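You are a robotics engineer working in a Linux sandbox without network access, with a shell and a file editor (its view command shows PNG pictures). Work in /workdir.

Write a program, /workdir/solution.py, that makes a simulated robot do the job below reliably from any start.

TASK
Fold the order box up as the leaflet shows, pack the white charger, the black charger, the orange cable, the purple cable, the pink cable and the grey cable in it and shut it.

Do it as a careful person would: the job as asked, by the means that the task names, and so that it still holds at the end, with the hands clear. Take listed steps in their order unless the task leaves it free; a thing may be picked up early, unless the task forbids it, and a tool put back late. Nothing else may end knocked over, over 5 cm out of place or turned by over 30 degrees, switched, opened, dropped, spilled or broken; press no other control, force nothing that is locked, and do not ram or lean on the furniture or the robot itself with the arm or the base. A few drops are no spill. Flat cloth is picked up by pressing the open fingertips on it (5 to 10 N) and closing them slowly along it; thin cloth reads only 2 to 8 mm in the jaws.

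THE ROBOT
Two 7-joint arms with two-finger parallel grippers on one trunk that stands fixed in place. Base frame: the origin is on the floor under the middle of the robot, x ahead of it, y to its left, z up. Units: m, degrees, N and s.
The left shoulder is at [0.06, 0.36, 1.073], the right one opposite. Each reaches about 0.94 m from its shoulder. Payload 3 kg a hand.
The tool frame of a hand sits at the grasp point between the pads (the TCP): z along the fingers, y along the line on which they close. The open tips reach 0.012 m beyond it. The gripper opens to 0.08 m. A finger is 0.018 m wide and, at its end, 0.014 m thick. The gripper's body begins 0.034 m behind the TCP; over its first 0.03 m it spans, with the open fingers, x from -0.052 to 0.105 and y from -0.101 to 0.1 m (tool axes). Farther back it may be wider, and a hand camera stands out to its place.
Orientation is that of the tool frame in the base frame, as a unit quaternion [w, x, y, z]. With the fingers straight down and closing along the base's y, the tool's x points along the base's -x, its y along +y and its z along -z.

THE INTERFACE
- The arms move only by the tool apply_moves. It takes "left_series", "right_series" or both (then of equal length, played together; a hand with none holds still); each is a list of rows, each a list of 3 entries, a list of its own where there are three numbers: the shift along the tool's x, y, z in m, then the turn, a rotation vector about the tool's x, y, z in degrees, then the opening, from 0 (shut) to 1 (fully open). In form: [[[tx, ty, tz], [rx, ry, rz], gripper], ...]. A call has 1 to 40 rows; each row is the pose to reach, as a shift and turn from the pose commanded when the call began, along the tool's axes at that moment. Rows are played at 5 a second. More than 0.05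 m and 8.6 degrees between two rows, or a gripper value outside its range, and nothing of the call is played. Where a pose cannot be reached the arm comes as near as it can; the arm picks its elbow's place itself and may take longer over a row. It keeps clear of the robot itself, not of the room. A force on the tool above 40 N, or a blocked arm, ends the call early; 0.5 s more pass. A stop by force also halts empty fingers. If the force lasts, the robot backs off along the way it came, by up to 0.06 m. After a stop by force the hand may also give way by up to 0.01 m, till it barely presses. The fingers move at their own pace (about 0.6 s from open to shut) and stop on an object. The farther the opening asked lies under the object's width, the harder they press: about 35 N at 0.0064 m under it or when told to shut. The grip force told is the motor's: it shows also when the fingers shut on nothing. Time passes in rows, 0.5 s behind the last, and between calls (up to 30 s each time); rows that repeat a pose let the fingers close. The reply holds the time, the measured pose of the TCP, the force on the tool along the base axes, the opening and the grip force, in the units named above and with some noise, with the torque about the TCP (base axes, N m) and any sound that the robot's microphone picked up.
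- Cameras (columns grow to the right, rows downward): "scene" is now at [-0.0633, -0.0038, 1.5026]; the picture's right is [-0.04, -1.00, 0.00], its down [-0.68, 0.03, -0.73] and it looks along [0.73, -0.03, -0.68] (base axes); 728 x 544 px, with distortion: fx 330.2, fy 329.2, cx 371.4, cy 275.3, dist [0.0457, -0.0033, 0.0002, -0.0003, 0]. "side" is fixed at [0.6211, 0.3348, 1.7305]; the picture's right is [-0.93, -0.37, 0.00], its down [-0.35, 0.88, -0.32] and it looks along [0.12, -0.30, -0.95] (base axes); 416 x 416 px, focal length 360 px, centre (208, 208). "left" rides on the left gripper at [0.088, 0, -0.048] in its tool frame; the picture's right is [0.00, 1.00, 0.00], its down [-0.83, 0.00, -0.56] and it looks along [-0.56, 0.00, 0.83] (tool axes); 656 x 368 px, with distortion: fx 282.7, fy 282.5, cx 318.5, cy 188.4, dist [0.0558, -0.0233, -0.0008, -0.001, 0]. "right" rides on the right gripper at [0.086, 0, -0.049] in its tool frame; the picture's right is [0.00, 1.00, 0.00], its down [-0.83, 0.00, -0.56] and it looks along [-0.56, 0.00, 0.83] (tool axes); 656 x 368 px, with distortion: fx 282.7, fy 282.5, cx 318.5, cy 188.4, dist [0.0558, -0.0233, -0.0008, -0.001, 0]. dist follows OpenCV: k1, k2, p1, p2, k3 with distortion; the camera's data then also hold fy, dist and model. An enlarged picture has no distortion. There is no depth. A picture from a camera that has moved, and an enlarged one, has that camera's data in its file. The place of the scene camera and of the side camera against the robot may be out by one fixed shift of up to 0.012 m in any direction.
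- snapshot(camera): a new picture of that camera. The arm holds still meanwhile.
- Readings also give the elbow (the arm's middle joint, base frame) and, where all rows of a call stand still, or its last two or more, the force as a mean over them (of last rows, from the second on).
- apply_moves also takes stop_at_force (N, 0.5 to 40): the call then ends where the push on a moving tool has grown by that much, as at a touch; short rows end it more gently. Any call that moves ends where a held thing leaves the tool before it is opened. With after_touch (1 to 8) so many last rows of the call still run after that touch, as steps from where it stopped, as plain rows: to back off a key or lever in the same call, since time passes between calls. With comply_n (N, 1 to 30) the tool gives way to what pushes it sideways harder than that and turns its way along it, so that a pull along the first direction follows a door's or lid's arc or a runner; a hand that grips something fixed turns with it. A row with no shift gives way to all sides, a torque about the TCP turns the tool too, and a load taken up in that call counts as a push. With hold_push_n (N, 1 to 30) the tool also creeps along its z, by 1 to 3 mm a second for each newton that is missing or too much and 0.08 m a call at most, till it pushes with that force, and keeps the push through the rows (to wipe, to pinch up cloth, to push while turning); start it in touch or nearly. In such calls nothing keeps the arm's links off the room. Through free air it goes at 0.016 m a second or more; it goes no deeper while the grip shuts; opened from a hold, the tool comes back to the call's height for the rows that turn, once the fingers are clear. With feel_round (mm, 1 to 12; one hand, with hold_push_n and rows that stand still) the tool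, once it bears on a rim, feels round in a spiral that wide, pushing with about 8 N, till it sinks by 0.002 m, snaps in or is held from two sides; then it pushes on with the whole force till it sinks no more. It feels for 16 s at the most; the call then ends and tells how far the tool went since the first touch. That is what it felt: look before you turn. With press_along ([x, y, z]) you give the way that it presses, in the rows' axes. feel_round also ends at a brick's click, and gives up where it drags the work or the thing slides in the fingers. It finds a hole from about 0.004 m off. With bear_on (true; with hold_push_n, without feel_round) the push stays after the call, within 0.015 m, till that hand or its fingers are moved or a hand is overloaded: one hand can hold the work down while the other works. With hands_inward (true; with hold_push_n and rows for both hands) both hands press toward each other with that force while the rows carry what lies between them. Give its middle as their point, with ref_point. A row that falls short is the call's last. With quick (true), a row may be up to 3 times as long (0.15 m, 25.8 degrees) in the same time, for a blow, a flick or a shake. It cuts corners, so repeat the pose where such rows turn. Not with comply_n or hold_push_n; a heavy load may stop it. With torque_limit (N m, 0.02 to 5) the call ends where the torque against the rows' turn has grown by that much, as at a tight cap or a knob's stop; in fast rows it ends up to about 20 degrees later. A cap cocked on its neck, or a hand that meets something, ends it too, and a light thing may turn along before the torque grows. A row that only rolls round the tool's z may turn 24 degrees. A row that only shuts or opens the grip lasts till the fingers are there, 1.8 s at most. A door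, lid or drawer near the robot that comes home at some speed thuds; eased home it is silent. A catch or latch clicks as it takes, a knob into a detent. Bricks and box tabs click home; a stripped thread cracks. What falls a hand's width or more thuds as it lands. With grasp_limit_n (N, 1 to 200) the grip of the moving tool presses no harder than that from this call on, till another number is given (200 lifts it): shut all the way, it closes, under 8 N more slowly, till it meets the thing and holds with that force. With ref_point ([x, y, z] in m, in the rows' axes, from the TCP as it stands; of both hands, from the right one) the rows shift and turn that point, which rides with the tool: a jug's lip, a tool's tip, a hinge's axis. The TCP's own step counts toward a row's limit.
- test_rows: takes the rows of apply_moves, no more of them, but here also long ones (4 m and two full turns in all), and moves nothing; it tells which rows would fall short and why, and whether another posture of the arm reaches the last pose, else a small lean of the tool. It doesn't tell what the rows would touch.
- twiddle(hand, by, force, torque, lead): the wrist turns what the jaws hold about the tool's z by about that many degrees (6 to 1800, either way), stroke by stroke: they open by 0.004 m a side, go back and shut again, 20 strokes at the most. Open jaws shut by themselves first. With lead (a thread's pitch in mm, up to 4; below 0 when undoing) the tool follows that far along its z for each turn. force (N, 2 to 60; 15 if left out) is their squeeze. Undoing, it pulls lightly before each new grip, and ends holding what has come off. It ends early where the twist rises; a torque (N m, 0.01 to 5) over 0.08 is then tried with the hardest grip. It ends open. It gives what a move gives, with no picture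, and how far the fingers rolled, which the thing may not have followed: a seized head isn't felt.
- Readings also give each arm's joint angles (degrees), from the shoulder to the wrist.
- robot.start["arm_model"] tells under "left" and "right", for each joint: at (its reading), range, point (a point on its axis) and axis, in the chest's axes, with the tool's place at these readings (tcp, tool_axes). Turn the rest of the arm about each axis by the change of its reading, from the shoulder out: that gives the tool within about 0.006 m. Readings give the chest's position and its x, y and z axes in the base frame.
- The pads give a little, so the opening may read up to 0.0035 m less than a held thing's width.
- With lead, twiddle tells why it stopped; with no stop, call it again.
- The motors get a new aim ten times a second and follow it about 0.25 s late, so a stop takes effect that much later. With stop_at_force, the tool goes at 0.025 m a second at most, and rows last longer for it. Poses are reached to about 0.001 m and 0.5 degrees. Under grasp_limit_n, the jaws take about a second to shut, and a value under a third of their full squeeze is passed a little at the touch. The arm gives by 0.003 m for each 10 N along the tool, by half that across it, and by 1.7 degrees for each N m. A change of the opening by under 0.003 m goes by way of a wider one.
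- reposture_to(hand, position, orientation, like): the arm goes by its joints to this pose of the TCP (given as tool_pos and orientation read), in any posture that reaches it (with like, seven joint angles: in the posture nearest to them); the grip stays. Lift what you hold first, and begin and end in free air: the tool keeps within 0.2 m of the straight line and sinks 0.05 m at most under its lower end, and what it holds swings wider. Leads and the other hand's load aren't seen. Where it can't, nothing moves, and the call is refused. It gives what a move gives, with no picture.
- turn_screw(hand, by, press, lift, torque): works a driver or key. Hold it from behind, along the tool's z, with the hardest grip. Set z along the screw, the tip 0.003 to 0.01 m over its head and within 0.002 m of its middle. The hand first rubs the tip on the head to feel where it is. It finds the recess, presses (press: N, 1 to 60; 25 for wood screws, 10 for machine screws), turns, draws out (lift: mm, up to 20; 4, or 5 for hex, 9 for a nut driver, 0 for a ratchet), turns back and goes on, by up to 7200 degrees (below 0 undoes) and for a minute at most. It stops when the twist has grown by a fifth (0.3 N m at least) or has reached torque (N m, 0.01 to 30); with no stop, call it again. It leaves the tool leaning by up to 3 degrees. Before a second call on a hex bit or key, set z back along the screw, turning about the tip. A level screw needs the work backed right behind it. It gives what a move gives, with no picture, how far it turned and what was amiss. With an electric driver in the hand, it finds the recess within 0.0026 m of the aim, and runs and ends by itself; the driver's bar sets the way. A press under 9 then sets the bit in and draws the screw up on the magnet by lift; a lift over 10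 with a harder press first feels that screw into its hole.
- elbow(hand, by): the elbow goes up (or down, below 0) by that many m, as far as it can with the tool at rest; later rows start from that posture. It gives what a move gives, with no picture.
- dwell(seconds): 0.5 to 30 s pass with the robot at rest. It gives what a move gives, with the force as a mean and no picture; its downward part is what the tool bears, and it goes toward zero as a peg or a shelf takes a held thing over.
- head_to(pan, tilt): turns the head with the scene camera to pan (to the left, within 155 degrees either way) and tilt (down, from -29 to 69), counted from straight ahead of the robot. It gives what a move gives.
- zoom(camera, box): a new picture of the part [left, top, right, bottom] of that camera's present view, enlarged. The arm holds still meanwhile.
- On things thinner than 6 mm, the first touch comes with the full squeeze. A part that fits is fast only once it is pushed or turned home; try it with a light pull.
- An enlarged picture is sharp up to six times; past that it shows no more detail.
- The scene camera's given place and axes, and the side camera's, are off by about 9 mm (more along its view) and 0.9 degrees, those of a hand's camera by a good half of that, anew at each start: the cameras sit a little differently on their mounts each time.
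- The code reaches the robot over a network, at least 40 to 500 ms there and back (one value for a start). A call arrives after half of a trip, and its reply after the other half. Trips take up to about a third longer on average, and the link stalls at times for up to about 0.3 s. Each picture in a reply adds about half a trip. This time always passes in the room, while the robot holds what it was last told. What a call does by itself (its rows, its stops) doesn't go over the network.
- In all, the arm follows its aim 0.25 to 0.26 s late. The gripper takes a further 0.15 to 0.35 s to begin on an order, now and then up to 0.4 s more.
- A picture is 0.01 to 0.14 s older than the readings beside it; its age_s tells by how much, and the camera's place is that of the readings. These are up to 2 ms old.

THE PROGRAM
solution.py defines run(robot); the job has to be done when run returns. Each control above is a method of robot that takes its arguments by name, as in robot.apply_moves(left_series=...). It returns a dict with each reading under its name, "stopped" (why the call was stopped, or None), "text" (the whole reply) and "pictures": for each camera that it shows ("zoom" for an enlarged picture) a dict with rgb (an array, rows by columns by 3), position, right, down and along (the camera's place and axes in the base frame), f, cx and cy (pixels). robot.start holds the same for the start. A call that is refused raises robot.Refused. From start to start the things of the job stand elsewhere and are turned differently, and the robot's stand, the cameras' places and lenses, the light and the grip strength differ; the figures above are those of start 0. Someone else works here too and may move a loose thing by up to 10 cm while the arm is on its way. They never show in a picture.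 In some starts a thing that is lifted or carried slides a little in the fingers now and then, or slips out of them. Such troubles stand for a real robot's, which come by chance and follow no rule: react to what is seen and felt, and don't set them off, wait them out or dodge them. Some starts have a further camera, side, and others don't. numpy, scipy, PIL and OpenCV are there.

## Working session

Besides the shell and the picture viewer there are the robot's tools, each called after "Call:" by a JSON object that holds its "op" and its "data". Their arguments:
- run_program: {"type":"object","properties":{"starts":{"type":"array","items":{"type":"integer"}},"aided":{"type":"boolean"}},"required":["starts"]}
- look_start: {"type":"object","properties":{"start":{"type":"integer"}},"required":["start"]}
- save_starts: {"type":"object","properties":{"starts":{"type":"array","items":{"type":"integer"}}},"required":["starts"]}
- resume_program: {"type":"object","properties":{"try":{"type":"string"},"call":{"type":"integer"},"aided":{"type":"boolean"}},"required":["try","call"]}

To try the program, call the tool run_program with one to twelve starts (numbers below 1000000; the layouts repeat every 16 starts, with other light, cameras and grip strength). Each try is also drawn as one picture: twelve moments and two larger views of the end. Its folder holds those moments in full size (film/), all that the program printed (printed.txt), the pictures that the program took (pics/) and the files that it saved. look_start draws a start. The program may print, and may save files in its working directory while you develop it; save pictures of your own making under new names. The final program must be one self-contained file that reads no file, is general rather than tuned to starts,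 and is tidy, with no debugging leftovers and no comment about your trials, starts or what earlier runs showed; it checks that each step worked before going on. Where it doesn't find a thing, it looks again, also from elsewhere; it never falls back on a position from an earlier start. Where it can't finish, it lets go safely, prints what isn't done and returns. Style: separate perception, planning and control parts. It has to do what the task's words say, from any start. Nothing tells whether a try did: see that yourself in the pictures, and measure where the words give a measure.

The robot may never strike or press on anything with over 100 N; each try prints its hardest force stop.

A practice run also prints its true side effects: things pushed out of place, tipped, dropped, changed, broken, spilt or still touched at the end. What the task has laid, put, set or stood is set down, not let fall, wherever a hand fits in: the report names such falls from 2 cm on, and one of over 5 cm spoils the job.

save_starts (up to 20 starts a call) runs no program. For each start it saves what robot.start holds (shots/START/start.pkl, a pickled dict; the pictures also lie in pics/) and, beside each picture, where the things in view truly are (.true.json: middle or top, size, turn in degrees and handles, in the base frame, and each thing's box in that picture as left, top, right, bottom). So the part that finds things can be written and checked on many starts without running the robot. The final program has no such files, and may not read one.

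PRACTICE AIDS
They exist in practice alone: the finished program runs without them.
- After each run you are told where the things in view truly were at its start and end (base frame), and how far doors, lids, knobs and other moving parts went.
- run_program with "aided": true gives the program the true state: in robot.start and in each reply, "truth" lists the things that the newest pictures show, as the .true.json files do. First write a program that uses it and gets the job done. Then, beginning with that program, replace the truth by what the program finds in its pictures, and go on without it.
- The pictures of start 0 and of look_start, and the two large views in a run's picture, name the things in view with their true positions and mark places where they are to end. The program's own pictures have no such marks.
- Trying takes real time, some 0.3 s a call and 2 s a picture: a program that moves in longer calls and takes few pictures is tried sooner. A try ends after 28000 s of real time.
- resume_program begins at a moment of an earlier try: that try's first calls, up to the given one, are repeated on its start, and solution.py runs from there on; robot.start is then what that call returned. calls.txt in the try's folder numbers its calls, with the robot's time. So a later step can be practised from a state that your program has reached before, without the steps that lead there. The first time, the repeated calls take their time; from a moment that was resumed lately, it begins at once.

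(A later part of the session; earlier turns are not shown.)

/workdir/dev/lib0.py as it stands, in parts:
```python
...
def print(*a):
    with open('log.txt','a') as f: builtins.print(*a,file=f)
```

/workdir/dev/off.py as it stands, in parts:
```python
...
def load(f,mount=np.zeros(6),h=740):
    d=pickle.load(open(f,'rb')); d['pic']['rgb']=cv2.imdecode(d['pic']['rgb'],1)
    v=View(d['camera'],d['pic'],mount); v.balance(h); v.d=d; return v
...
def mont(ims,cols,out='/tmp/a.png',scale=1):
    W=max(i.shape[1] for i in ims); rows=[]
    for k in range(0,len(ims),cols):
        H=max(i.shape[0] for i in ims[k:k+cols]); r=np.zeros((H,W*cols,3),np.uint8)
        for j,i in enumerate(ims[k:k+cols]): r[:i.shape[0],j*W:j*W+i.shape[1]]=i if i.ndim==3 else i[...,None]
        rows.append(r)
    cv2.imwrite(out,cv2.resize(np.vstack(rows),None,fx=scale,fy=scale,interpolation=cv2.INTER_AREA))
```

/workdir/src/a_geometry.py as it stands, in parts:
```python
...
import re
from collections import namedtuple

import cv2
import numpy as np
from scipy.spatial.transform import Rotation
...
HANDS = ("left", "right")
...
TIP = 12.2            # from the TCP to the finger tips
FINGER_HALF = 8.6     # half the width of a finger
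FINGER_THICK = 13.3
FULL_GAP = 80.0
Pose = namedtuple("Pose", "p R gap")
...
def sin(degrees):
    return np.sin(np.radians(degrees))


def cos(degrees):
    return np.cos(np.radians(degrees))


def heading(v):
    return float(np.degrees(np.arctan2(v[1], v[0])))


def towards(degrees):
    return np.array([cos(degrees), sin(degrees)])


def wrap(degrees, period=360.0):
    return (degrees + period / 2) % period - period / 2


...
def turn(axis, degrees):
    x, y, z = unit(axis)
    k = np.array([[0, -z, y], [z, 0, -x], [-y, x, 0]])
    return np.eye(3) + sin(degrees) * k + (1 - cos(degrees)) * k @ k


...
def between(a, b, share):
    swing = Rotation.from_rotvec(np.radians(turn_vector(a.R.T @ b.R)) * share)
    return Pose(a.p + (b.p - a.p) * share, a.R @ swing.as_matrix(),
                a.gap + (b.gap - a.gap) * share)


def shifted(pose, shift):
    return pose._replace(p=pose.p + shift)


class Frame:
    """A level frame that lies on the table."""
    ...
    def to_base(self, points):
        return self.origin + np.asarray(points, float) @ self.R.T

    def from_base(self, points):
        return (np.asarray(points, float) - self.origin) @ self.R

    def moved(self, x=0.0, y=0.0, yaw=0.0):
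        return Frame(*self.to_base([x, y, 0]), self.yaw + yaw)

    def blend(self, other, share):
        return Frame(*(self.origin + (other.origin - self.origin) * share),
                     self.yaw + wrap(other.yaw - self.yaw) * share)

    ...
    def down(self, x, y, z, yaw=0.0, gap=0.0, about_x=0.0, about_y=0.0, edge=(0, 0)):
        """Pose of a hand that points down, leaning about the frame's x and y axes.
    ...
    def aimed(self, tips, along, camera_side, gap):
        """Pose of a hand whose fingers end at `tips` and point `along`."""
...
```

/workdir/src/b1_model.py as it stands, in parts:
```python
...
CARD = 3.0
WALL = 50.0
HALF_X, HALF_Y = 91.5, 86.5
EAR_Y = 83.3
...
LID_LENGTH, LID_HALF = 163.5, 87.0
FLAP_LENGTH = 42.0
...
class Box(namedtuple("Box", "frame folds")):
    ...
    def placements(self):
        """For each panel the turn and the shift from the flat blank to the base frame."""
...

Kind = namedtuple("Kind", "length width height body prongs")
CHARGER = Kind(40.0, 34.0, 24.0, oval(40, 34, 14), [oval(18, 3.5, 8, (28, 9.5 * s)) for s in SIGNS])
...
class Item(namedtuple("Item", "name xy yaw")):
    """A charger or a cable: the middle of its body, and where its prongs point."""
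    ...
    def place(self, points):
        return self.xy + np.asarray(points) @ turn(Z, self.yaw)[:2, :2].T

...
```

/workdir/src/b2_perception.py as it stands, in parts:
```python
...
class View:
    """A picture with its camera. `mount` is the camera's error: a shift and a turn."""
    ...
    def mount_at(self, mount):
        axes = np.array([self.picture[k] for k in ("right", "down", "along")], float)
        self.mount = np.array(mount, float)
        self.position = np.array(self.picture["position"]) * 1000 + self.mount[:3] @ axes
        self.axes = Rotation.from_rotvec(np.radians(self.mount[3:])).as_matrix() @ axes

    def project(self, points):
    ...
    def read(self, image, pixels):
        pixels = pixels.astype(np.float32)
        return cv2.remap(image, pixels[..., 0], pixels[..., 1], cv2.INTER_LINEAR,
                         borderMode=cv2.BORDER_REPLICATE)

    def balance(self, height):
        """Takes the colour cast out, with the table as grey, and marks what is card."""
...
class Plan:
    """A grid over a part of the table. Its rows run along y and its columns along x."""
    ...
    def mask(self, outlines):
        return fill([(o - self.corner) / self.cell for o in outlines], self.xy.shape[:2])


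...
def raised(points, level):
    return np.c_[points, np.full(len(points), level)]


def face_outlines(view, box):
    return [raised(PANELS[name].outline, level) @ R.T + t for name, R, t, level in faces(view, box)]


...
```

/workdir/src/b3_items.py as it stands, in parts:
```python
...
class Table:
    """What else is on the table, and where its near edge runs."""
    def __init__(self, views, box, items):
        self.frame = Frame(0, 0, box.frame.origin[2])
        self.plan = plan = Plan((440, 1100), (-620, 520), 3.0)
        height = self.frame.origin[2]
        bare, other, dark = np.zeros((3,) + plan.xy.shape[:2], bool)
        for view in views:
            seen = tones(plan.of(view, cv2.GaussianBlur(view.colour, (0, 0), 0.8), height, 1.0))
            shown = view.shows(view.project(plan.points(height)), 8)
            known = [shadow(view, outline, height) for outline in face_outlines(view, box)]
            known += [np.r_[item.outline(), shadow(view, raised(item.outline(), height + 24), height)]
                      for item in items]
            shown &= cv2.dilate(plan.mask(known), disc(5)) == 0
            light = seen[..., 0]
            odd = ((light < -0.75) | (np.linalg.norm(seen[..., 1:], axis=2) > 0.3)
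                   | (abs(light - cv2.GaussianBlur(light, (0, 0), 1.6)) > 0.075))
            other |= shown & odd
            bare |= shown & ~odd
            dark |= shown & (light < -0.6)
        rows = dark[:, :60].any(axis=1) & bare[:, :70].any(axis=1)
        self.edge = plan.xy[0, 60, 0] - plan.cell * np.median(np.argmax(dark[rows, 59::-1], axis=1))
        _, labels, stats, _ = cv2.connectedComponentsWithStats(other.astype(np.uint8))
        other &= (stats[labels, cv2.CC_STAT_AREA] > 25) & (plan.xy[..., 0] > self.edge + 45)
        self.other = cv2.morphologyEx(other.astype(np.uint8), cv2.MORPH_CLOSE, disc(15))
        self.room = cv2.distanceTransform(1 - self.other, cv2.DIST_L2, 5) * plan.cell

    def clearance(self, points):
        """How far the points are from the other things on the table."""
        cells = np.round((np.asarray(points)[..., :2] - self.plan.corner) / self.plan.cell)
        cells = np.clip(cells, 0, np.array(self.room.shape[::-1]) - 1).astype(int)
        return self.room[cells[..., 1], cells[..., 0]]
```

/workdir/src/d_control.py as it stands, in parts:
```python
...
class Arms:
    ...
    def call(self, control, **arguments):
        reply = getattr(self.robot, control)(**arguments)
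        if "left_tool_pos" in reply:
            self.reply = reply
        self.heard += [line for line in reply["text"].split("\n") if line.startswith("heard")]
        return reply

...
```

```bash
cd /workdir && cat > src/b4_eyes.py <<'E'
class Eyes:
    """Takes the pictures, and knows how the cameras sit and how high the table is."""

    def __init__(self, call):
        self.call = call
        self.mounts = {camera: np.zeros(6) for camera in (*HANDS, "scene")}
        self.height = 750.0    # a usual table, till it is measured
        call("head_to", pan=0, tilt=45)
        self.wide = self.snap("scene")

    def snap(self, camera):
        return self._view(camera, self.call("snapshot", camera=camera)["pictures"][camera])

    def zoom(self, points):
        """An enlarged picture of the scene camera that shows all of the points."""
        self.wide.mount_at(self.mounts["scene"])
        pixels, size = self.wide.project(points), np.array(self.wide.rgb.shape[1::-1])
        half = size * min(np.max(np.ptp(pixels, axis=0) / size) / 2 + 0.01, 0.5)
        middle = np.clip((pixels.min(0) + pixels.max(0)) / 2, half, size - half)
        reply = self.call("zoom", camera="scene", box=np.r_[middle - half, middle + half].tolist())
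        return self._view("scene", reply["pictures"]["zoom"])

    def zoom_table(self, x_range, y_range):
        return self.zoom([(x, y, self.height) for x in x_range for y in y_range])

    def zoom_box(self, box):
        return self.zoom(np.concatenate(face_outlines(self.wide, box)))

    def adopt(self, views):
        self.mounts.update({view.camera: view.mount for view in views})

    def _view(self, camera, picture):
        view = View(camera, picture, self.mounts[camera])
        view.balance(self.height)
        return view


E
cat > src/c1_goods.py <<'E'
# ======================================================================================
# Planning: reach, routes and grasps
# ======================================================================================

SHOULDERS = {"left": np.array([60.0, 360.0, 1073.0]), "right": np.array([60.0, -360.0, 1073.0])}
SIDE = {"left": 1, "right": -1}
CARRY = 32.0          # how high the goods are carried over the table
GRASP_Z = 5.0         # how high the finger tips are at a grasp
STORE_Y = -225.0      # to the right of this the goods are out of the way of the folding

Grasp = namedtuple("Grasp", "hand pose item width")


def bearing(hand, xy):
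    return heading(np.asarray(xy)[:2] - SHOULDERS[hand][:2])


def twist(hand, pose):
    """How far the wrist is turned from the middle of its range, for a hand that points down."""
    return wrap(heading(-pose.R[:, 0]) - bearing(hand, pose.p) + 45 * SIDE[hand])


def reaches(hand, pose):
    along = pose.R[:, 2]
    span = pose.p - 207 * along - SHOULDERS[hand]
    aside = np.linalg.norm(span - (span @ along) * along)
    return np.hypot(aside - 88, span @ along) < 712 and abs(twist(hand, pose)) < 152


def route(hand, start, goal, level):
    """Up to the level, across and down, turning the wrist the way that it can turn."""
    up, over = (shifted(pose, Z * max(level + TIP - pose.p[2], 0)) for pose in (start, goal))
    up = up._replace(p=np.r_[up.p[:2], max(up.p[2], min(over.p[2], up.p[2] + 60))])
    swing = (twist(hand, goal) + bearing(hand, goal.p)
             - twist(hand, start) - bearing(hand, start.p))
    halfway = between(up, over, 0.5)
    if abs(swing) > 120:
        halfway = halfway._replace(R=turn(Z, swing / 2) @ start.R)
    return [up, halfway, over, goal]


def parked(table, hand):
    return table.down(330, 620 * SIDE[hand], 300, gap=FULL_GAP)


def looking(table, hand, xy, yaw, z, ahead, radius=770.0):
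    """A pose from which the hand's camera sees that place, `ahead` of the fingers."""
    shoulder = SHOULDERS[hand][:2]
    span = xy[:2] - ahead * towards(yaw) - shoulder
    span *= min(1.0, radius / np.linalg.norm(span))
    return table.down(*(shoulder + span), z, yaw, FULL_GAP)


def looking_at_item(table, grasp):
    """Sees the item at a slant, clear of the hand's shadow, and near to its grasp."""
    xy, straight = grasp.item.xy, bearing(grasp.hand, grasp.item.xy)
    yaw = straight + np.clip(wrap(heading(-grasp.pose.R[:, 0]) - straight), -45, 45)
    if np.linalg.norm(xy - SHOULDERS[grasp.hand][:2]) > 800:
        yaw = straight
    return looking(table, grasp.hand, xy, yaw, 150, 75, radius=790.0)


def distances(points, outline):
    """How far the points lie outside the convex hull of the outline, at the least."""
    hull = cv2.convexHull(np.asarray(outline, np.float32))[:, 0].astype(float)
    edges = np.roll(hull, -1, axis=0) - hull
    normals = np.c_[edges[:, 1], -edges[:, 0]] / np.linalg.norm(edges, axis=1, keepdims=True)
    return np.max(points[:, :2] @ normals.T - np.sum(hull * normals, 1), axis=1)


def apart(a, b):
    return min(distances(a, b).min(), distances(b, a).min())


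def hand_points(pose):
    """Points on the fingers, the body and the camera of a hand."""
    fingers = [(x, s * (pose.gap / 2 + out * (FINGER_THICK + back / 8)), back)
               for x in (-FINGER_HALF, 0, FINGER_HALF) for s in SIGNS for out in (0, 1)
               for back in (0, 10, 20)]
    body = [(x, y, back) for x in (-31, 31) for y in range(-100, 101, 25) for back in (47, 110)]
    camera = [(x, y, 57) for x in (70, 105) for y in (-25, 25)]
    return pose.p + (np.array(fingers + body + camera) * [1, 1, -1] + Z * TIP) @ pose.R.T


def leeway(pose, table, things):
    """How much room the hand has. `things` are outlines, each with its height."""
    points = table.frame.from_base(hand_points(pose))
    room = min(np.min(table.clearance(points) + 0.25 * points[:, 2]) - 4, 2 * points[:, 2].min())
    for outline, height in things:
        room = min(room, np.min(np.maximum(distances(points, outline), points[:, 2] - height)))
    return room


def as_things(items):
    return [(item.outline(), item.kind.height) for item in items]


def grasp_options(item, table, upright):
    """Ways to grasp the item, each with its cost. Upright ones will do for packing."""
    kind = item.kind
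    for hand in ("right",) if upright else HANDS:
        for quarter in (0, 180) if upright or kind.prongs else (0, 90, 180, 270):
            yaw, lengthwise = item.yaw + quarter, quarter % 180 > 0
            width = kind.length if lengthwise else kind.width
            off = yaw - bearing(hand, item.xy)
            ahead, aside = np.sign(cos(off)), -np.sign(sin(off))
            cost = 60 * (hand == "left") + 22 * lengthwise + 0.03 * abs(wrap(off))
            leans = [(0, 0)] if upright else product(range(0, 41, 5), (0, 6, 12))
            slides = (0,) if upright or lengthwise else (0, -4, 4, -9, 9)
            jaws = [(width + 12, 0)] if lengthwise else [(width + 22, 0), (width + 10, 0)]
            if not upright and not lengthwise:
                jaws += [(width + 34, 11), (width + 46, 17)]
            for (lean, roll), slide, (gap, pull) in product(leans, slides, jaws):
                shift = towards(yaw + 90) * pull * -aside
                spot = table.frame.moved(*(item.xy + shift + slide * towards(yaw)), yaw)
                z = GRASP_Z + (gap / 2 + FINGER_THICK) * sin(roll) + FINGER_HALF * sin(lean) / 2
                if z + width / 2 * sin(roll) > kind.height - 5:
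                    continue
                more = lean + 2 * roll + abs(slide) + pull + 4 * (gap < width + 11)
                pose = partial(spot.down, 0, 0, z, 0, FULL_GAP if lengthwise else gap,
                               roll * aside, -lean * ahead)
                yield cost + more, hand, pose, item._replace(xy=item.xy + shift), width


def plan_grasp(item, table, things, upright=False):
    """The best grasp of the item, or None."""
    best, chosen = np.inf, None
    for cost, hand, make_pose, held, width in sorted(grasp_options(item, table, upright),
                                                    key=lambda option: option[0]):
        if cost >= best:
            break
        pose = make_pose()
        room = leeway(pose, table, things) if reaches(hand, pose) else -1
        if room > 0 and cost + 6 * max(5 - room, 0) < best:
            best, chosen = cost + 6 * max(5 - room, 0), Grasp(hand, pose, held, width)
    return chosen


def carried(grasp, goal):
    """The pose of the hand that has brought the grasped item to the goal."""
    R = turn(Z, goal.yaw - grasp.item.yaw)
    return Pose(np.r_[goal.xy, 0] + R @ (grasp.pose.p - np.r_[grasp.item.xy, 0]),
                R @ grasp.pose.R, min(grasp.width + 14, FULL_GAP))


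def plan_spot(grasp, table, things):
    """A free place for the grasped item from which it can be packed, or None."""
    item, options = grasp.item, []
    for x, y, more in product(np.arange(table.edge + 50, 800, 14), np.arange(-500, 0, 12),
                              (0, -25, 25, -50, 50)):
        xy = np.array([x, y], float)
        goal = Item(item.name, xy, item.yaw + more + bearing(grasp.hand, xy)
                    - bearing(grasp.hand, item.xy))
        outside = y + 20 + 20 * abs(sin(goal.yaw)) > STORE_Y - 8
        options.append((np.linalg.norm(xy - item.xy) + 0.3 * abs(more) + 1000 * outside, goal))
    for _, goal in sorted(options, key=lambda option: option[0]):
        outline, pose = goal.outline(), carried(grasp, goal)
        if (outline[:, 0].min() > table.edge + 25 and table.clearance(outline).min() > 20
                and all(reaches(hand, shifted(pose, 8 * X)) for hand in {grasp.hand})
                and np.linalg.norm(goal.xy - SHOULDERS["right"][:2]) < 770
                and all(apart(outline, other) > 24 for other, _ in things)
                and leeway(pose, table, things) > 4 and plan_grasp(goal, table, things, True)):
            return goal
    return None


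def footprint(box):
    """The box as outlines with heights."""
    placed = box.placements()
    corners = [raised(PANELS[name].outline, CARD) @ placed[name][0].T + placed[name][1]
               for name in PANELS]
    square = 2.0 * np.array(list(product(SIGNS, SIGNS)))
    return [((c[:, None, :2] + square).reshape(-1, 2), c[:, 2].max() - box.frame.origin[2])
            for c in corners]


def swept(box, goal):
    """What the box passes over on its way to the goal."""
    steps = [footprint(box._replace(frame=box.frame.blend(goal, share)))
             for share in np.linspace(0, 1, 5)]
    return [(np.concatenate([outline for outline, _ in panel]), panel[0][1])
            for panel in zip(*steps)]


SLOTS = {"white charger": (0, -37), "black charger": (0, 42), "orange cable": (-49, -37),
         "purple cable": (49, -37), "pink cable": (-49, 42), "grey cable": (49, 42)}


def packed(frame, grasp):
    """Where the grasped item is to lie in the box, and the hand's pose for that."""
    x, y = SLOTS[grasp.item.name]
    yaw = frame.yaw - 90 + grasp.item.yaw - heading(-grasp.pose.R[:, 0])
    if grasp.item.kind.prongs:
        y -= 8.5 * sin(yaw - frame.yaw)
    pose = frame.down(x, y, GRASP_Z + CARD, -90, grasp.width + 6, about_y=-5 * np.sign(x))
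    return Item(grasp.item.name, frame.to_base([x, y, 0])[:2], yaw), pose


E
sed -i 's/all(reaches(hand, shifted(pose, 8 \* X)) for hand in {grasp.hand})/reaches(grasp.hand, pose)/' src/c1_goods.py
python3 - <<'E'
p='/workdir/src/a_geometry.py'; s=open(p).read()
s=s.replace("from collections import namedtuple\n","from collections import namedtuple\nfrom functools import partial\nfrom itertools import product\n")
open(p,'w').write(s)
p='/workdir/src/b3_items.py'; s=open(p).read()
s=s.replace('''        self.room = cv2.distanceTransform(1 - self.other, cv2.DIST_L2, 5) * plan.cell
''','''        self.room = plan.cell * (cv2.distanceTransform(1 - self.other, cv2.DIST_L2, 5)
                                 - cv2.distanceTransform(self.other, cv2.DIST_L2, 5))
''')
open(p,'w').write(s)
E
cat > dev/t7.py <<'E'
exec(open('dev/off.py').read())
L=pickle.load(open('dev/layouts.pk','rb')); ims=[]
for s,(c,items,other,edge,lf) in L.items():
    T=Table.__new__(Table); T.frame=Frame(0,0,740); T.plan=Plan((440,1100),(-620,520),3.0); T.edge=edge
    T.room=3*(cv2.distanceTransform(1-other,cv2.DIST_L2,5)-cv2.distanceTransform(other,cv2.DIST_L2,5))
    I={i[0]:Item(*i) for i in items}; b=Box(Frame(*c['o'],c['yaw']),{}); goal=Frame(edge+92,45,740,18); sw=swept(b,goal)
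    im=np.full(other.shape+(3,),200,np.uint8); im[other>0]=(150,150,255); im[T.plan.mask([o for o,_ in sw])>0]=(120,170,200); im[T.plan.mask([i.outline() for i in I.values()])>0]=150
    out=[]; t0=time.time()
    for k in range(10):
        oth=lambda n: as_things([i for m,i in I.items() if m!=n])
        todo=[n for n,i in I.items() if i.outline()[:,1].max()>STORE_Y or min(apart(i.outline(),o) for o,_ in sw)<8 or not plan_grasp(i,T,oth(n),True)]
        gs=[g for g in (plan_grasp(I[n],T,oth(n)) for n in sorted(todo,key=lambda n:np.linalg.norm(I[n].xy-SHOULDERS['right'][:2]))) if g]
        if not gs: break
        g=gs[0]; n=g.item.name; sp=plan_spot(g,T,oth(n)+sw)
        out.append(f"{n[:3]}:{g.hand[0]} w{g.width:.0f} g{g.pose.gap:.0f} ln{np.degrees(np.arccos(-g.pose.R[2,2])):.0f} rm{leeway(g.pose,T,oth(n)):.0f}"+('' if sp else ' NOSPOT'))
        if not sp: break
        I[n]=sp
    im[T.plan.mask([i.outline() for i in I.values()])>0]=0
    ims.append(im.transpose(1,0,2)[::-1,::-1].copy())
    print(s,' | '.join(out),'LEFT' if todo else '',todo,f'{time.time()-t0:.1f}')
mont(ims,4,scale=0.8)
E
python3 dev/t7.py
```

```text
0 gre:r w27 g49 ln0 rm10 | whi:r w34 g56 ln0 rm10 | pin:r w27 g49 ln12 rm9  [] 0.9
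1 ora:r w27 g49 ln0 rm10 | bla:r w34 g56 ln0 rm10 | gre:r w27 g49 ln10 rm9 | pin:r w27 g49 ln15 rm8 | whi:l w34 g56 ln20 rm7 | whi:r w34 g44 ln0 rm7  [] 2.7
2 pur:r w27 g49 ln6 rm10 LEFT ['white charger'] 0.5
3 ora:r w27 g49 ln0 rm10 | pur:r w27 g37 ln0 rm8 | whi:r w34 g56 ln0 rm10 | bla:r w34 g56 ln0 rm10 | gre:r w27 g61 ln6 rm10 | pin:r w27 g49 ln31 rm6  [] 2.4
4 bla:r w34 g56 ln0 rm10 | whi:r w34 g56 ln0 rm10 | gre:r w27 g49 ln0 rm10 | ora:r w27 g49 ln0 rm10 | pur:r w27 g49 ln0 rm10  [] 1.7
5 gre:r w27 g49 ln0 rm8 | ora:r w27 g49 ln0 rm10 | pin:r w27 g49 ln0 rm10 | whi:r w34 g56 ln0 rm10 | bla:r w34 g56 ln23 rm7  [] 1.9
6 bla:r w34 g56 ln0 rm10 | ora:r w27 g49 ln0 rm10 | pur:r w27 g49 ln0 rm10 | pin:r w27 g49 ln0 rm10 | whi:r w34 g56 ln0 rm10 | gre:r w66 g80 ln30 rm6  [] 2.3
7 bla:r w34 g56 ln0 rm10 | gre:r w27 g37 ln0 rm10 | pin:r w27 g49 ln0 rm10 | ora:r w27 g49 ln0 rm10 | whi:r w34 g56 ln0 rm10 | pur:r w66 g80 ln20 rm0  [] 2.3
8 pur:r w27 g49 ln0 rm10 | pin:r w27 g49 ln0 rm10 | ora:r w27 g49 ln0 rm10 | bla:r w34 g56 ln10 rm9 | whi:r w34 g56 ln25 rm6  [] 1.8
9 bla:r w34 g56 ln0 rm10 | gre:r w27 g49 ln0 rm10 | pur:r w27 g49 ln0 rm10 | pin:r w27 g49 ln0 rm10 | whi:r w34 g56 ln10 rm9 | ora:r w66 g80 ln35 rm5  [] 2.4
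10 pin:r w27 g49 ln10 rm9 | bla:r w34 g56 ln20 rm7  [] 0.4
11 pur:r w27 g49 ln0 rm10 | bla:r w34 g56 ln0 rm10 | pin:r w27 g49 ln0 rm10 | gre:r w27 g49 ln0 rm10 | whi:r w34 g56 ln16 rm8  [] 1.8
12 gre:r w27 g49 ln0 rm10 | whi:r w34 g56 ln0 rm10 | pin:r w27 g49 ln15 rm8 | pur:r w66 g80 ln35 rm5  [] 1.2
13 pin:r w27 g49 ln0 rm10 | pur:r w27 g49 ln0 rm10 | ora:r w27 g49 ln0 rm10 | whi:r w34 g56 ln25 rm6 | bla:r w34 g56 ln30 rm6  [] 2.0
14 bla:r w34 g56 ln0 rm10 | pur:r w27 g49 ln0 rm9 | ora:r w27 g49 ln0 rm10 | whi:r w34 g80 ln35 rm5 | gre:r w66 g80 ln35 rm5  [] 1.9
15 ora:r w27 g49 ln0 rm10 | pur:r w27 g49 ln0 rm10 | bla:r w34 g56 ln0 rm10 | whi:r w34 g56 ln0 rm10 | gre:r w27 g49 ln0 rm10 | pin:r w27 g49 ln31 rm6  [] 2.3
```

View /tmp/a.png

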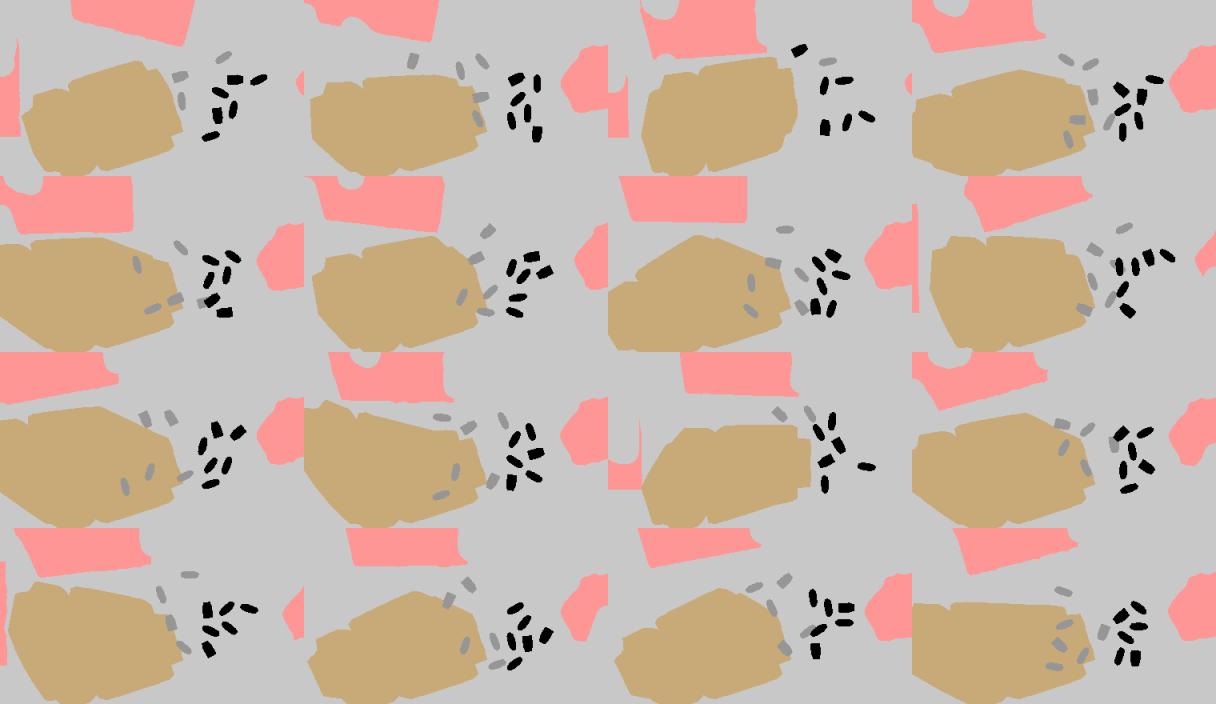

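```bash
cd /workdir && python3 - <<'E'
p='/workdir/src/c1_goods.py'; s=open(p).read()
a=s.index('def grasp_options'); b=s.index('def plan_grasp')
s=s[:a]+'''def grasp_options(item, table, upright):
    """Ways to grasp the item, each with its cost. Upright ones will do for packing.

    To reach farther the hand may lean, and the closing jaws may turn and pull the item.
    """
    kind = item.kind
    turns = (product(["right"], (0, 180), [0]) if upright
             else product(HANDS, (0, 90, 180, 270), (0, -22, 22)))
    for hand, quarter, skew in turns:
        yaw, lengthwise = item.yaw + quarter + skew, quarter % 180 > 0
        off = yaw - bearing(hand, item.xy)
        ahead, aside = np.sign(cos(off)), -np.sign(sin(off))
        cost = 70 * (hand == "left") + 0.8 * abs(skew) + 0.03 * abs(wrap(off))
        middle, width = item.xy, kind.width
        leans, slides = product(range(0, 41, 5), (0, 6, 12)), (0, -4, 4, -9, 9)
        jaws = [(width + 22, 0), (width + 10, 0), (width + 34, 5), (width + 46, 14)]
        if upright:
            leans, slides, jaws = [(0, 0)], [0], jaws[:2]
        elif lengthwise and skew:
            continue
        elif lengthwise:
            middle = item.place([PRONGS / 2 * bool(kind.prongs), 0])
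            width = kind.length + PRONGS * bool(kind.prongs)
            cost, slides, jaws = cost + (70 if kind.prongs else 25), [0], [(FULL_GAP, 0)]
        for (lean, roll), slide, (gap, pull) in product(leans, slides, jaws):
            z = GRASP_Z + (gap / 2 + FINGER_THICK) * sin(roll) + FINGER_HALF * sin(lean) / 2
            if z + width / 2 * sin(roll) < kind.height - 6:
                shift = -aside * pull * towards(yaw + 90)
                spot = (*(middle + shift + slide * towards(yaw)), yaw)
                yield (cost + lean + 3 * roll + abs(slide) + pull + 4 * (gap < width + 11), hand,
                       partial(leaning, table, spot, z, gap, roll * aside, -lean * ahead),
                       Item(item.name, item.xy + shift, item.yaw + skew), width)


def leaning(table, spot, z, gap, roll, lean):
    return table.frame.moved(*spot).down(0, 0, z, 0, gap, roll, lean)


'''+s[b:]
s=s.replace("y -= 8.5 * sin","y -= PRONGS / 2 * sin")
open(p,'w').write(s)
p='/workdir/src/b1_model.py'; s=open(p).read()
s=s.replace('Kind = namedtuple("Kind"','PRONGS = 17.0\nKind = namedtuple("Kind"')
open(p,'w').write(s)
E
python3 dev/t7.py | sed -E 's/[a-z]+:r w[0-9]+ g[0-9]+ ln0 rm[0-9]+ \|//g'
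cat > src/c2_folds.py <<'E'
# ======================================================================================
# Planning: the folds. Each function gives way points for a box in that frame.
# Card keeps about half of the angle that it was bent to, so most folds go beyond their aim.
# ======================================================================================

ON_TABLE = -0.7    # a finger tip that is to catch the edge of flat card


def folding_place(table):
    return table.frame.moved(table.edge + 92, 45, 18)


def packing_place(table):
    """Here the lid reaches over the table's edge, so that it can be pinched."""
    return table.frame.moved(table.edge + 103, 45, 70)


def pressing(frame, hand, z, y=None):
    """Open finger tips on the flat lid (left hand) or front (right hand)."""
    side = SIDE[hand]
    y = {"left": 190, "right": -165}[hand] if y is None else y
    return frame.down(0.3 * min(z - CARD, 0), y, z, -90 * side, 70, about_x=-10 * side,
                      edge=(0, FINGER_HALF * side))


def at_sides(frame, points, y=0.0, stagger=0.0):
    """Both hands against the two sides; a point is x, z and the lean towards the middle."""
    return {hand: [frame.down(side * x, y + side * stagger, z, -90 - 90 * side, FULL_GAP,
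                              about_y=-side * lean, edge=(-side * FINGER_HALF, 0))
                   for x, z, lean in points] for hand, side in SIDE.items()}


def lift_sides(frame):
    """Squeezes the blank from both edges while lifting, so that the sides buckle up."""
    points = [(142, ON_TABLE, 6), (140, ON_TABLE, 6)] + [(138, ON_TABLE, 6)] * 3
    points += [(138, 15, 6)] * 2 + [(x, 153 - x, 6) for x in (136, 134, 132, 130, 130)]
    points += [(HALF_X + 45 * cos(a), 45 * sin(a), 0) for a in (45, 60, 75, 90, 105, 105)]
    return at_sides(frame, points + [(128, 45, 0)], y=20)


def crease_sides(frame, angle):
    def point(a):
        if a <= 90:
            return HALF_X + WALL * cos(a) + 1.5 * sin(a), min(40, 45 * sin(a)), -10
        return (HALF_X + 40 * cos(a) + 1.5 * sin(a), 1.5 + 40 * sin(a) - 1.5 * cos(a),
                -10 - min(a - 90, 40) / 2)

    angles = [*np.linspace(62, angle, 9), angle, angle, *np.linspace(angle, 58, 7)]
    return at_sides(frame, [(140, 34, -10)] + [point(a) for a in angles], stagger=35)


def fold_ear(frame, sx, sy):
    """Sweeps the ear inward, then pinches it against its side."""
    yaw = -90 * sy

    def sweep(angle, z=16, out=0):
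        along = np.array([-sx * sin(angle), sy * cos(angle)])
        normal = np.array([sx * cos(angle), sy * sin(angle)])
        x, y = (sx * 93, sy * EAR_Y) + 10.4 * along + (FINGER_HALF + 1.5 + out) * normal
        return frame.down(x, y, z, yaw + sx * sy * (angle - 90), 46, about_y=-out / 4 * (sx > 0))

    def jaws(inner, outer, y, z=16):
        return frame.down(sx * (inner + outer) / 2, sy * (EAR_Y + y), z, yaw, outer - inner)

    return ([sweep(15, 70, 32), sweep(15, 16, 32), sweep(20, 16, 6)]
            + [sweep(a) for a in np.linspace(28, 90, 9)]
            + [sweep(90), jaws(60, 100, -8)] + [jaws(68, 95, -26)] * 3 + [jaws(83, 93, -36)] * 7
            + [jaws(66, 96, -26)] * 2 + [jaws(56, 102, -10), jaws(56, 106, 22)]
            + [jaws(56, 106, 22), jaws(56, 106, 22, 70)])


def bridge(frame):
    """The shut left hand on the base; its body then holds both sides upright."""
    return [frame.down(x, y, z, -90) for x, y, z in
            [(0, 78, 70), (0, 78, 25), (-0.5, 82, 6), (-1, 74, 1), (-2, 75, -7)]]


def behind_front(frame, y, z, lean=0.0, gap=0.0):
    return frame.down(0, y, z, gap=gap, about_x=lean, edge=(0, gap / 2 + FINGER_THICK))


def crease_rim(frame):
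    """Pushes against the front's edge while lifting it, so that it kinks at the rim."""
    arc = [(3, 101.5, -3), (6, 101.5, 0), (9, 101.5, 5), (12, 101.3, 12), (15, 101, 20),
           (18, 100.5, 25), (22, 99.5, 30), (26, 98, 32), (30, 95, 33), (35, 90, 35),
           (40, 86, 35), (45, 82, 35), (50, 82, 35), (55, 82, 35), (60, 82, 35), (60, 82, 35)]
    return ([behind_front(frame, y, ON_TABLE, -5) for y in (-193, -190.5, -188, -188, -188)]
            + [behind_front(frame, -HALF_Y - radius * cos(a), radius * sin(a) + ON_TABLE, lean)
               for a, radius, lean in arc])


def astride_front(frame, inside, outside, z, lean=0.0):
    gap = (inside - outside) / cos(lean)
    return frame.down(0, inside, z, gap=gap, about_x=lean, edge=(0, gap / 2))


def roll_front(frame):
    """Raises the front against the ears and rolls its inner wall over them."""
    def under(wall, rim, lean, gap):
        y, z = WALL * towards(wall) + 35 * towards(wall + rim) + 1.5 * towards(wall + rim - 90)
        return behind_front(frame, -HALF_Y - y, 1.5 + z, lean, gap)

    return ([behind_front(frame, -180, 12, 0, 30), behind_front(frame, -165, 24, 5, 30),
             under(0, 75, 12, 30), under(0, 75, 12, 30)]
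            + [under(a, 75 - a / 18, 15, 30 + a / 6) for a in [*range(5, 91, 5), 90]]
            + [astride_front(frame, *at) for at in
               [(-52, -94, 62, 15), (-48, -90, 53, 15), (-51, -89, 39, 15), (-61, -89, 27, 10),
                (-71, -89, 23, 5)] for _ in range(3)])


def holding_front(frame, gap, z=22.0):
    return frame.down(-40, -83, z, gap=gap, about_y=-15)


def along_lid(angle):
    return np.array([0, cos(angle), sin(angle)])


def on_lid(back, lid, along, off=0.0):
    """A point of the lid's middle line, `off` before its inner face."""
    return ((0, HALF_Y, CARD / 2) + WALL * along_lid(back) + along * along_lid(back + lid)
            + off * along_lid(back + lid + 90))


def at_flap(frame, back, lid, flap, gap, out=0.0):
    onward = along_lid(back + lid + flap)
    along = -X * cos(35) - onward * sin(35)
    return frame.aimed(on_lid(back, lid, LID_LENGTH) + 21 * onward + 58 * X - along * out,
                       along, onward, gap)


def crease_back_and_flap(frame, back):
    """With the flap pinched: raises the back wall, lets it sink halfway and bends the flap."""
    folds = [(a, a / 30, 0) for a in np.arange(90, back, -5)[::-1]] + [(90, 3, 0)] * 2
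    folds += [(a, 3, 0) for a in range(85, 49, -5)] + [(50, 3, a) for a in range(7, 120, 7)]
    folds += [(50, 3, 119)] * 3 + [(48, 1, a) for a in range(112, 60, -7)]
    return [at_flap(frame, *fold, 0) for fold in folds]


def at_wing(box, hand, angle, gap, out=0.0):
    back, lid = box.folds["back"], box.folds["lid"]
    outward = SIDE[hand] * X * cos(angle) + along_lid(back + lid + 90) * sin(angle)
    tips = on_lid(back, lid, 100) + SIDE[hand] * LID_HALF * X + outward * (22 + out)
    return box.frame.aimed(tips, -outward, along_lid(back + lid), gap)


def clamping(frame, points):
    """Level hands against both wings; a point is back, lid, x, the box's slide and `off`."""
    return {hand: [frame.aimed(on_lid(back, lid, 118, off) + (side * x, slide, 0), -side * X,
                               along_lid(back + lid - 80), 0)
                   for back, lid, x, slide, off in points] for hand, side in SIDE.items()}


def swing_lid(box):
    """Carries the clamped lid up and over, till its wings are inside the walls."""
    back, lid = box.folds["back"], box.folds["lid"]
    points = [(back + (90 - back) * share, lid + (10 - lid) * share, 83, -10 * share, 22)
              for share in np.linspace(0, 1, 13)]
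    points += [(90, a, 83, max(-10 - 0.7 * (a - 10), -40), 22) for a in range(11, 69, 3)]
    return clamping(box.frame, points)


def on_top(frame, slope, y=0.0, z=0.0):
    """The left hand with one finger behind the box and one on the lid."""
    z += WALL + CARD + 71 * sin(slope) / cos(slope) - FULL_GAP * sin(25)
    return frame.down(0, 88 + y, z, -180, FULL_GAP, about_x=-25, edge=(0, FULL_GAP / 2))


def before_flap(frame, y, z):
    return frame.down(-25, y, z, 90, about_x=8, about_y=-28, edge=(-FINGER_THICK, FINGER_HALF))


def shoehorn(frame, slope):
    """Bends the flap back till its edge is over the inside of the front wall."""
    y, z = HALF_Y - LID_LENGTH * cos(slope), WALL + CARD / 2 + LID_LENGTH * sin(slope)
    return [before_flap(frame, y - FLAP_LENGTH * cos(a) + 1, z - FLAP_LENGTH * sin(a) - 11)
            for a in range(40, 81, 5)]


E
```

```text
0   pin:r w27 g61 ln20 rm7  [] 0.9
1   gre:r w27 g49 ln10 rm9 | pin:r w27 g49 ln15 rm8 | whi:l w34 g56 ln20 rm7 | whi:r w34 g44 ln0 rm7  [] 3.4
2 pur:r w27 g49 ln6 rm10 | whi:r w34 g80 ln35 rm5  [] 0.8
3     gre:r w27 g73 ln6 rm10 | pin:r w27 g73 ln30 rm6  [] 2.8
4     pur:r w27 g49 ln0 rm10  [] 1.8
5     bla:r w34 g56 ln30 rm6  [] 2.2
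6      gre:r w66 g80 ln30 rm6  [] 2.8
7      pur:r w27 g49 ln30 rm6  [] 2.7
8    bla:r w34 g56 ln10 rm9 | whi:r w34 g56 ln25 rm6  [] 2.0
9      ora:r w66 g80 ln35 rm5  [] 2.9
10 pin:r w27 g49 ln10 rm9 | bla:r w34 g56 ln20 rm7  [] 0.4
11     whi:r w34 g56 ln25 rm6  [] 2.1
12   pin:r w27 g49 ln15 rm8 | pur:r w66 g80 ln35 rm5  [] 1.5
13    whi:r w34 g56 ln25 rm6 | bla:r w34 g56 ln30 rm6  [] 2.3
14    whi:r w34 g56 ln35 rm5 | gre:r w66 g80 ln35 rm5  [] 2.6
15      pin:r w27 g49 ln25 rm6  [] 2.6
```

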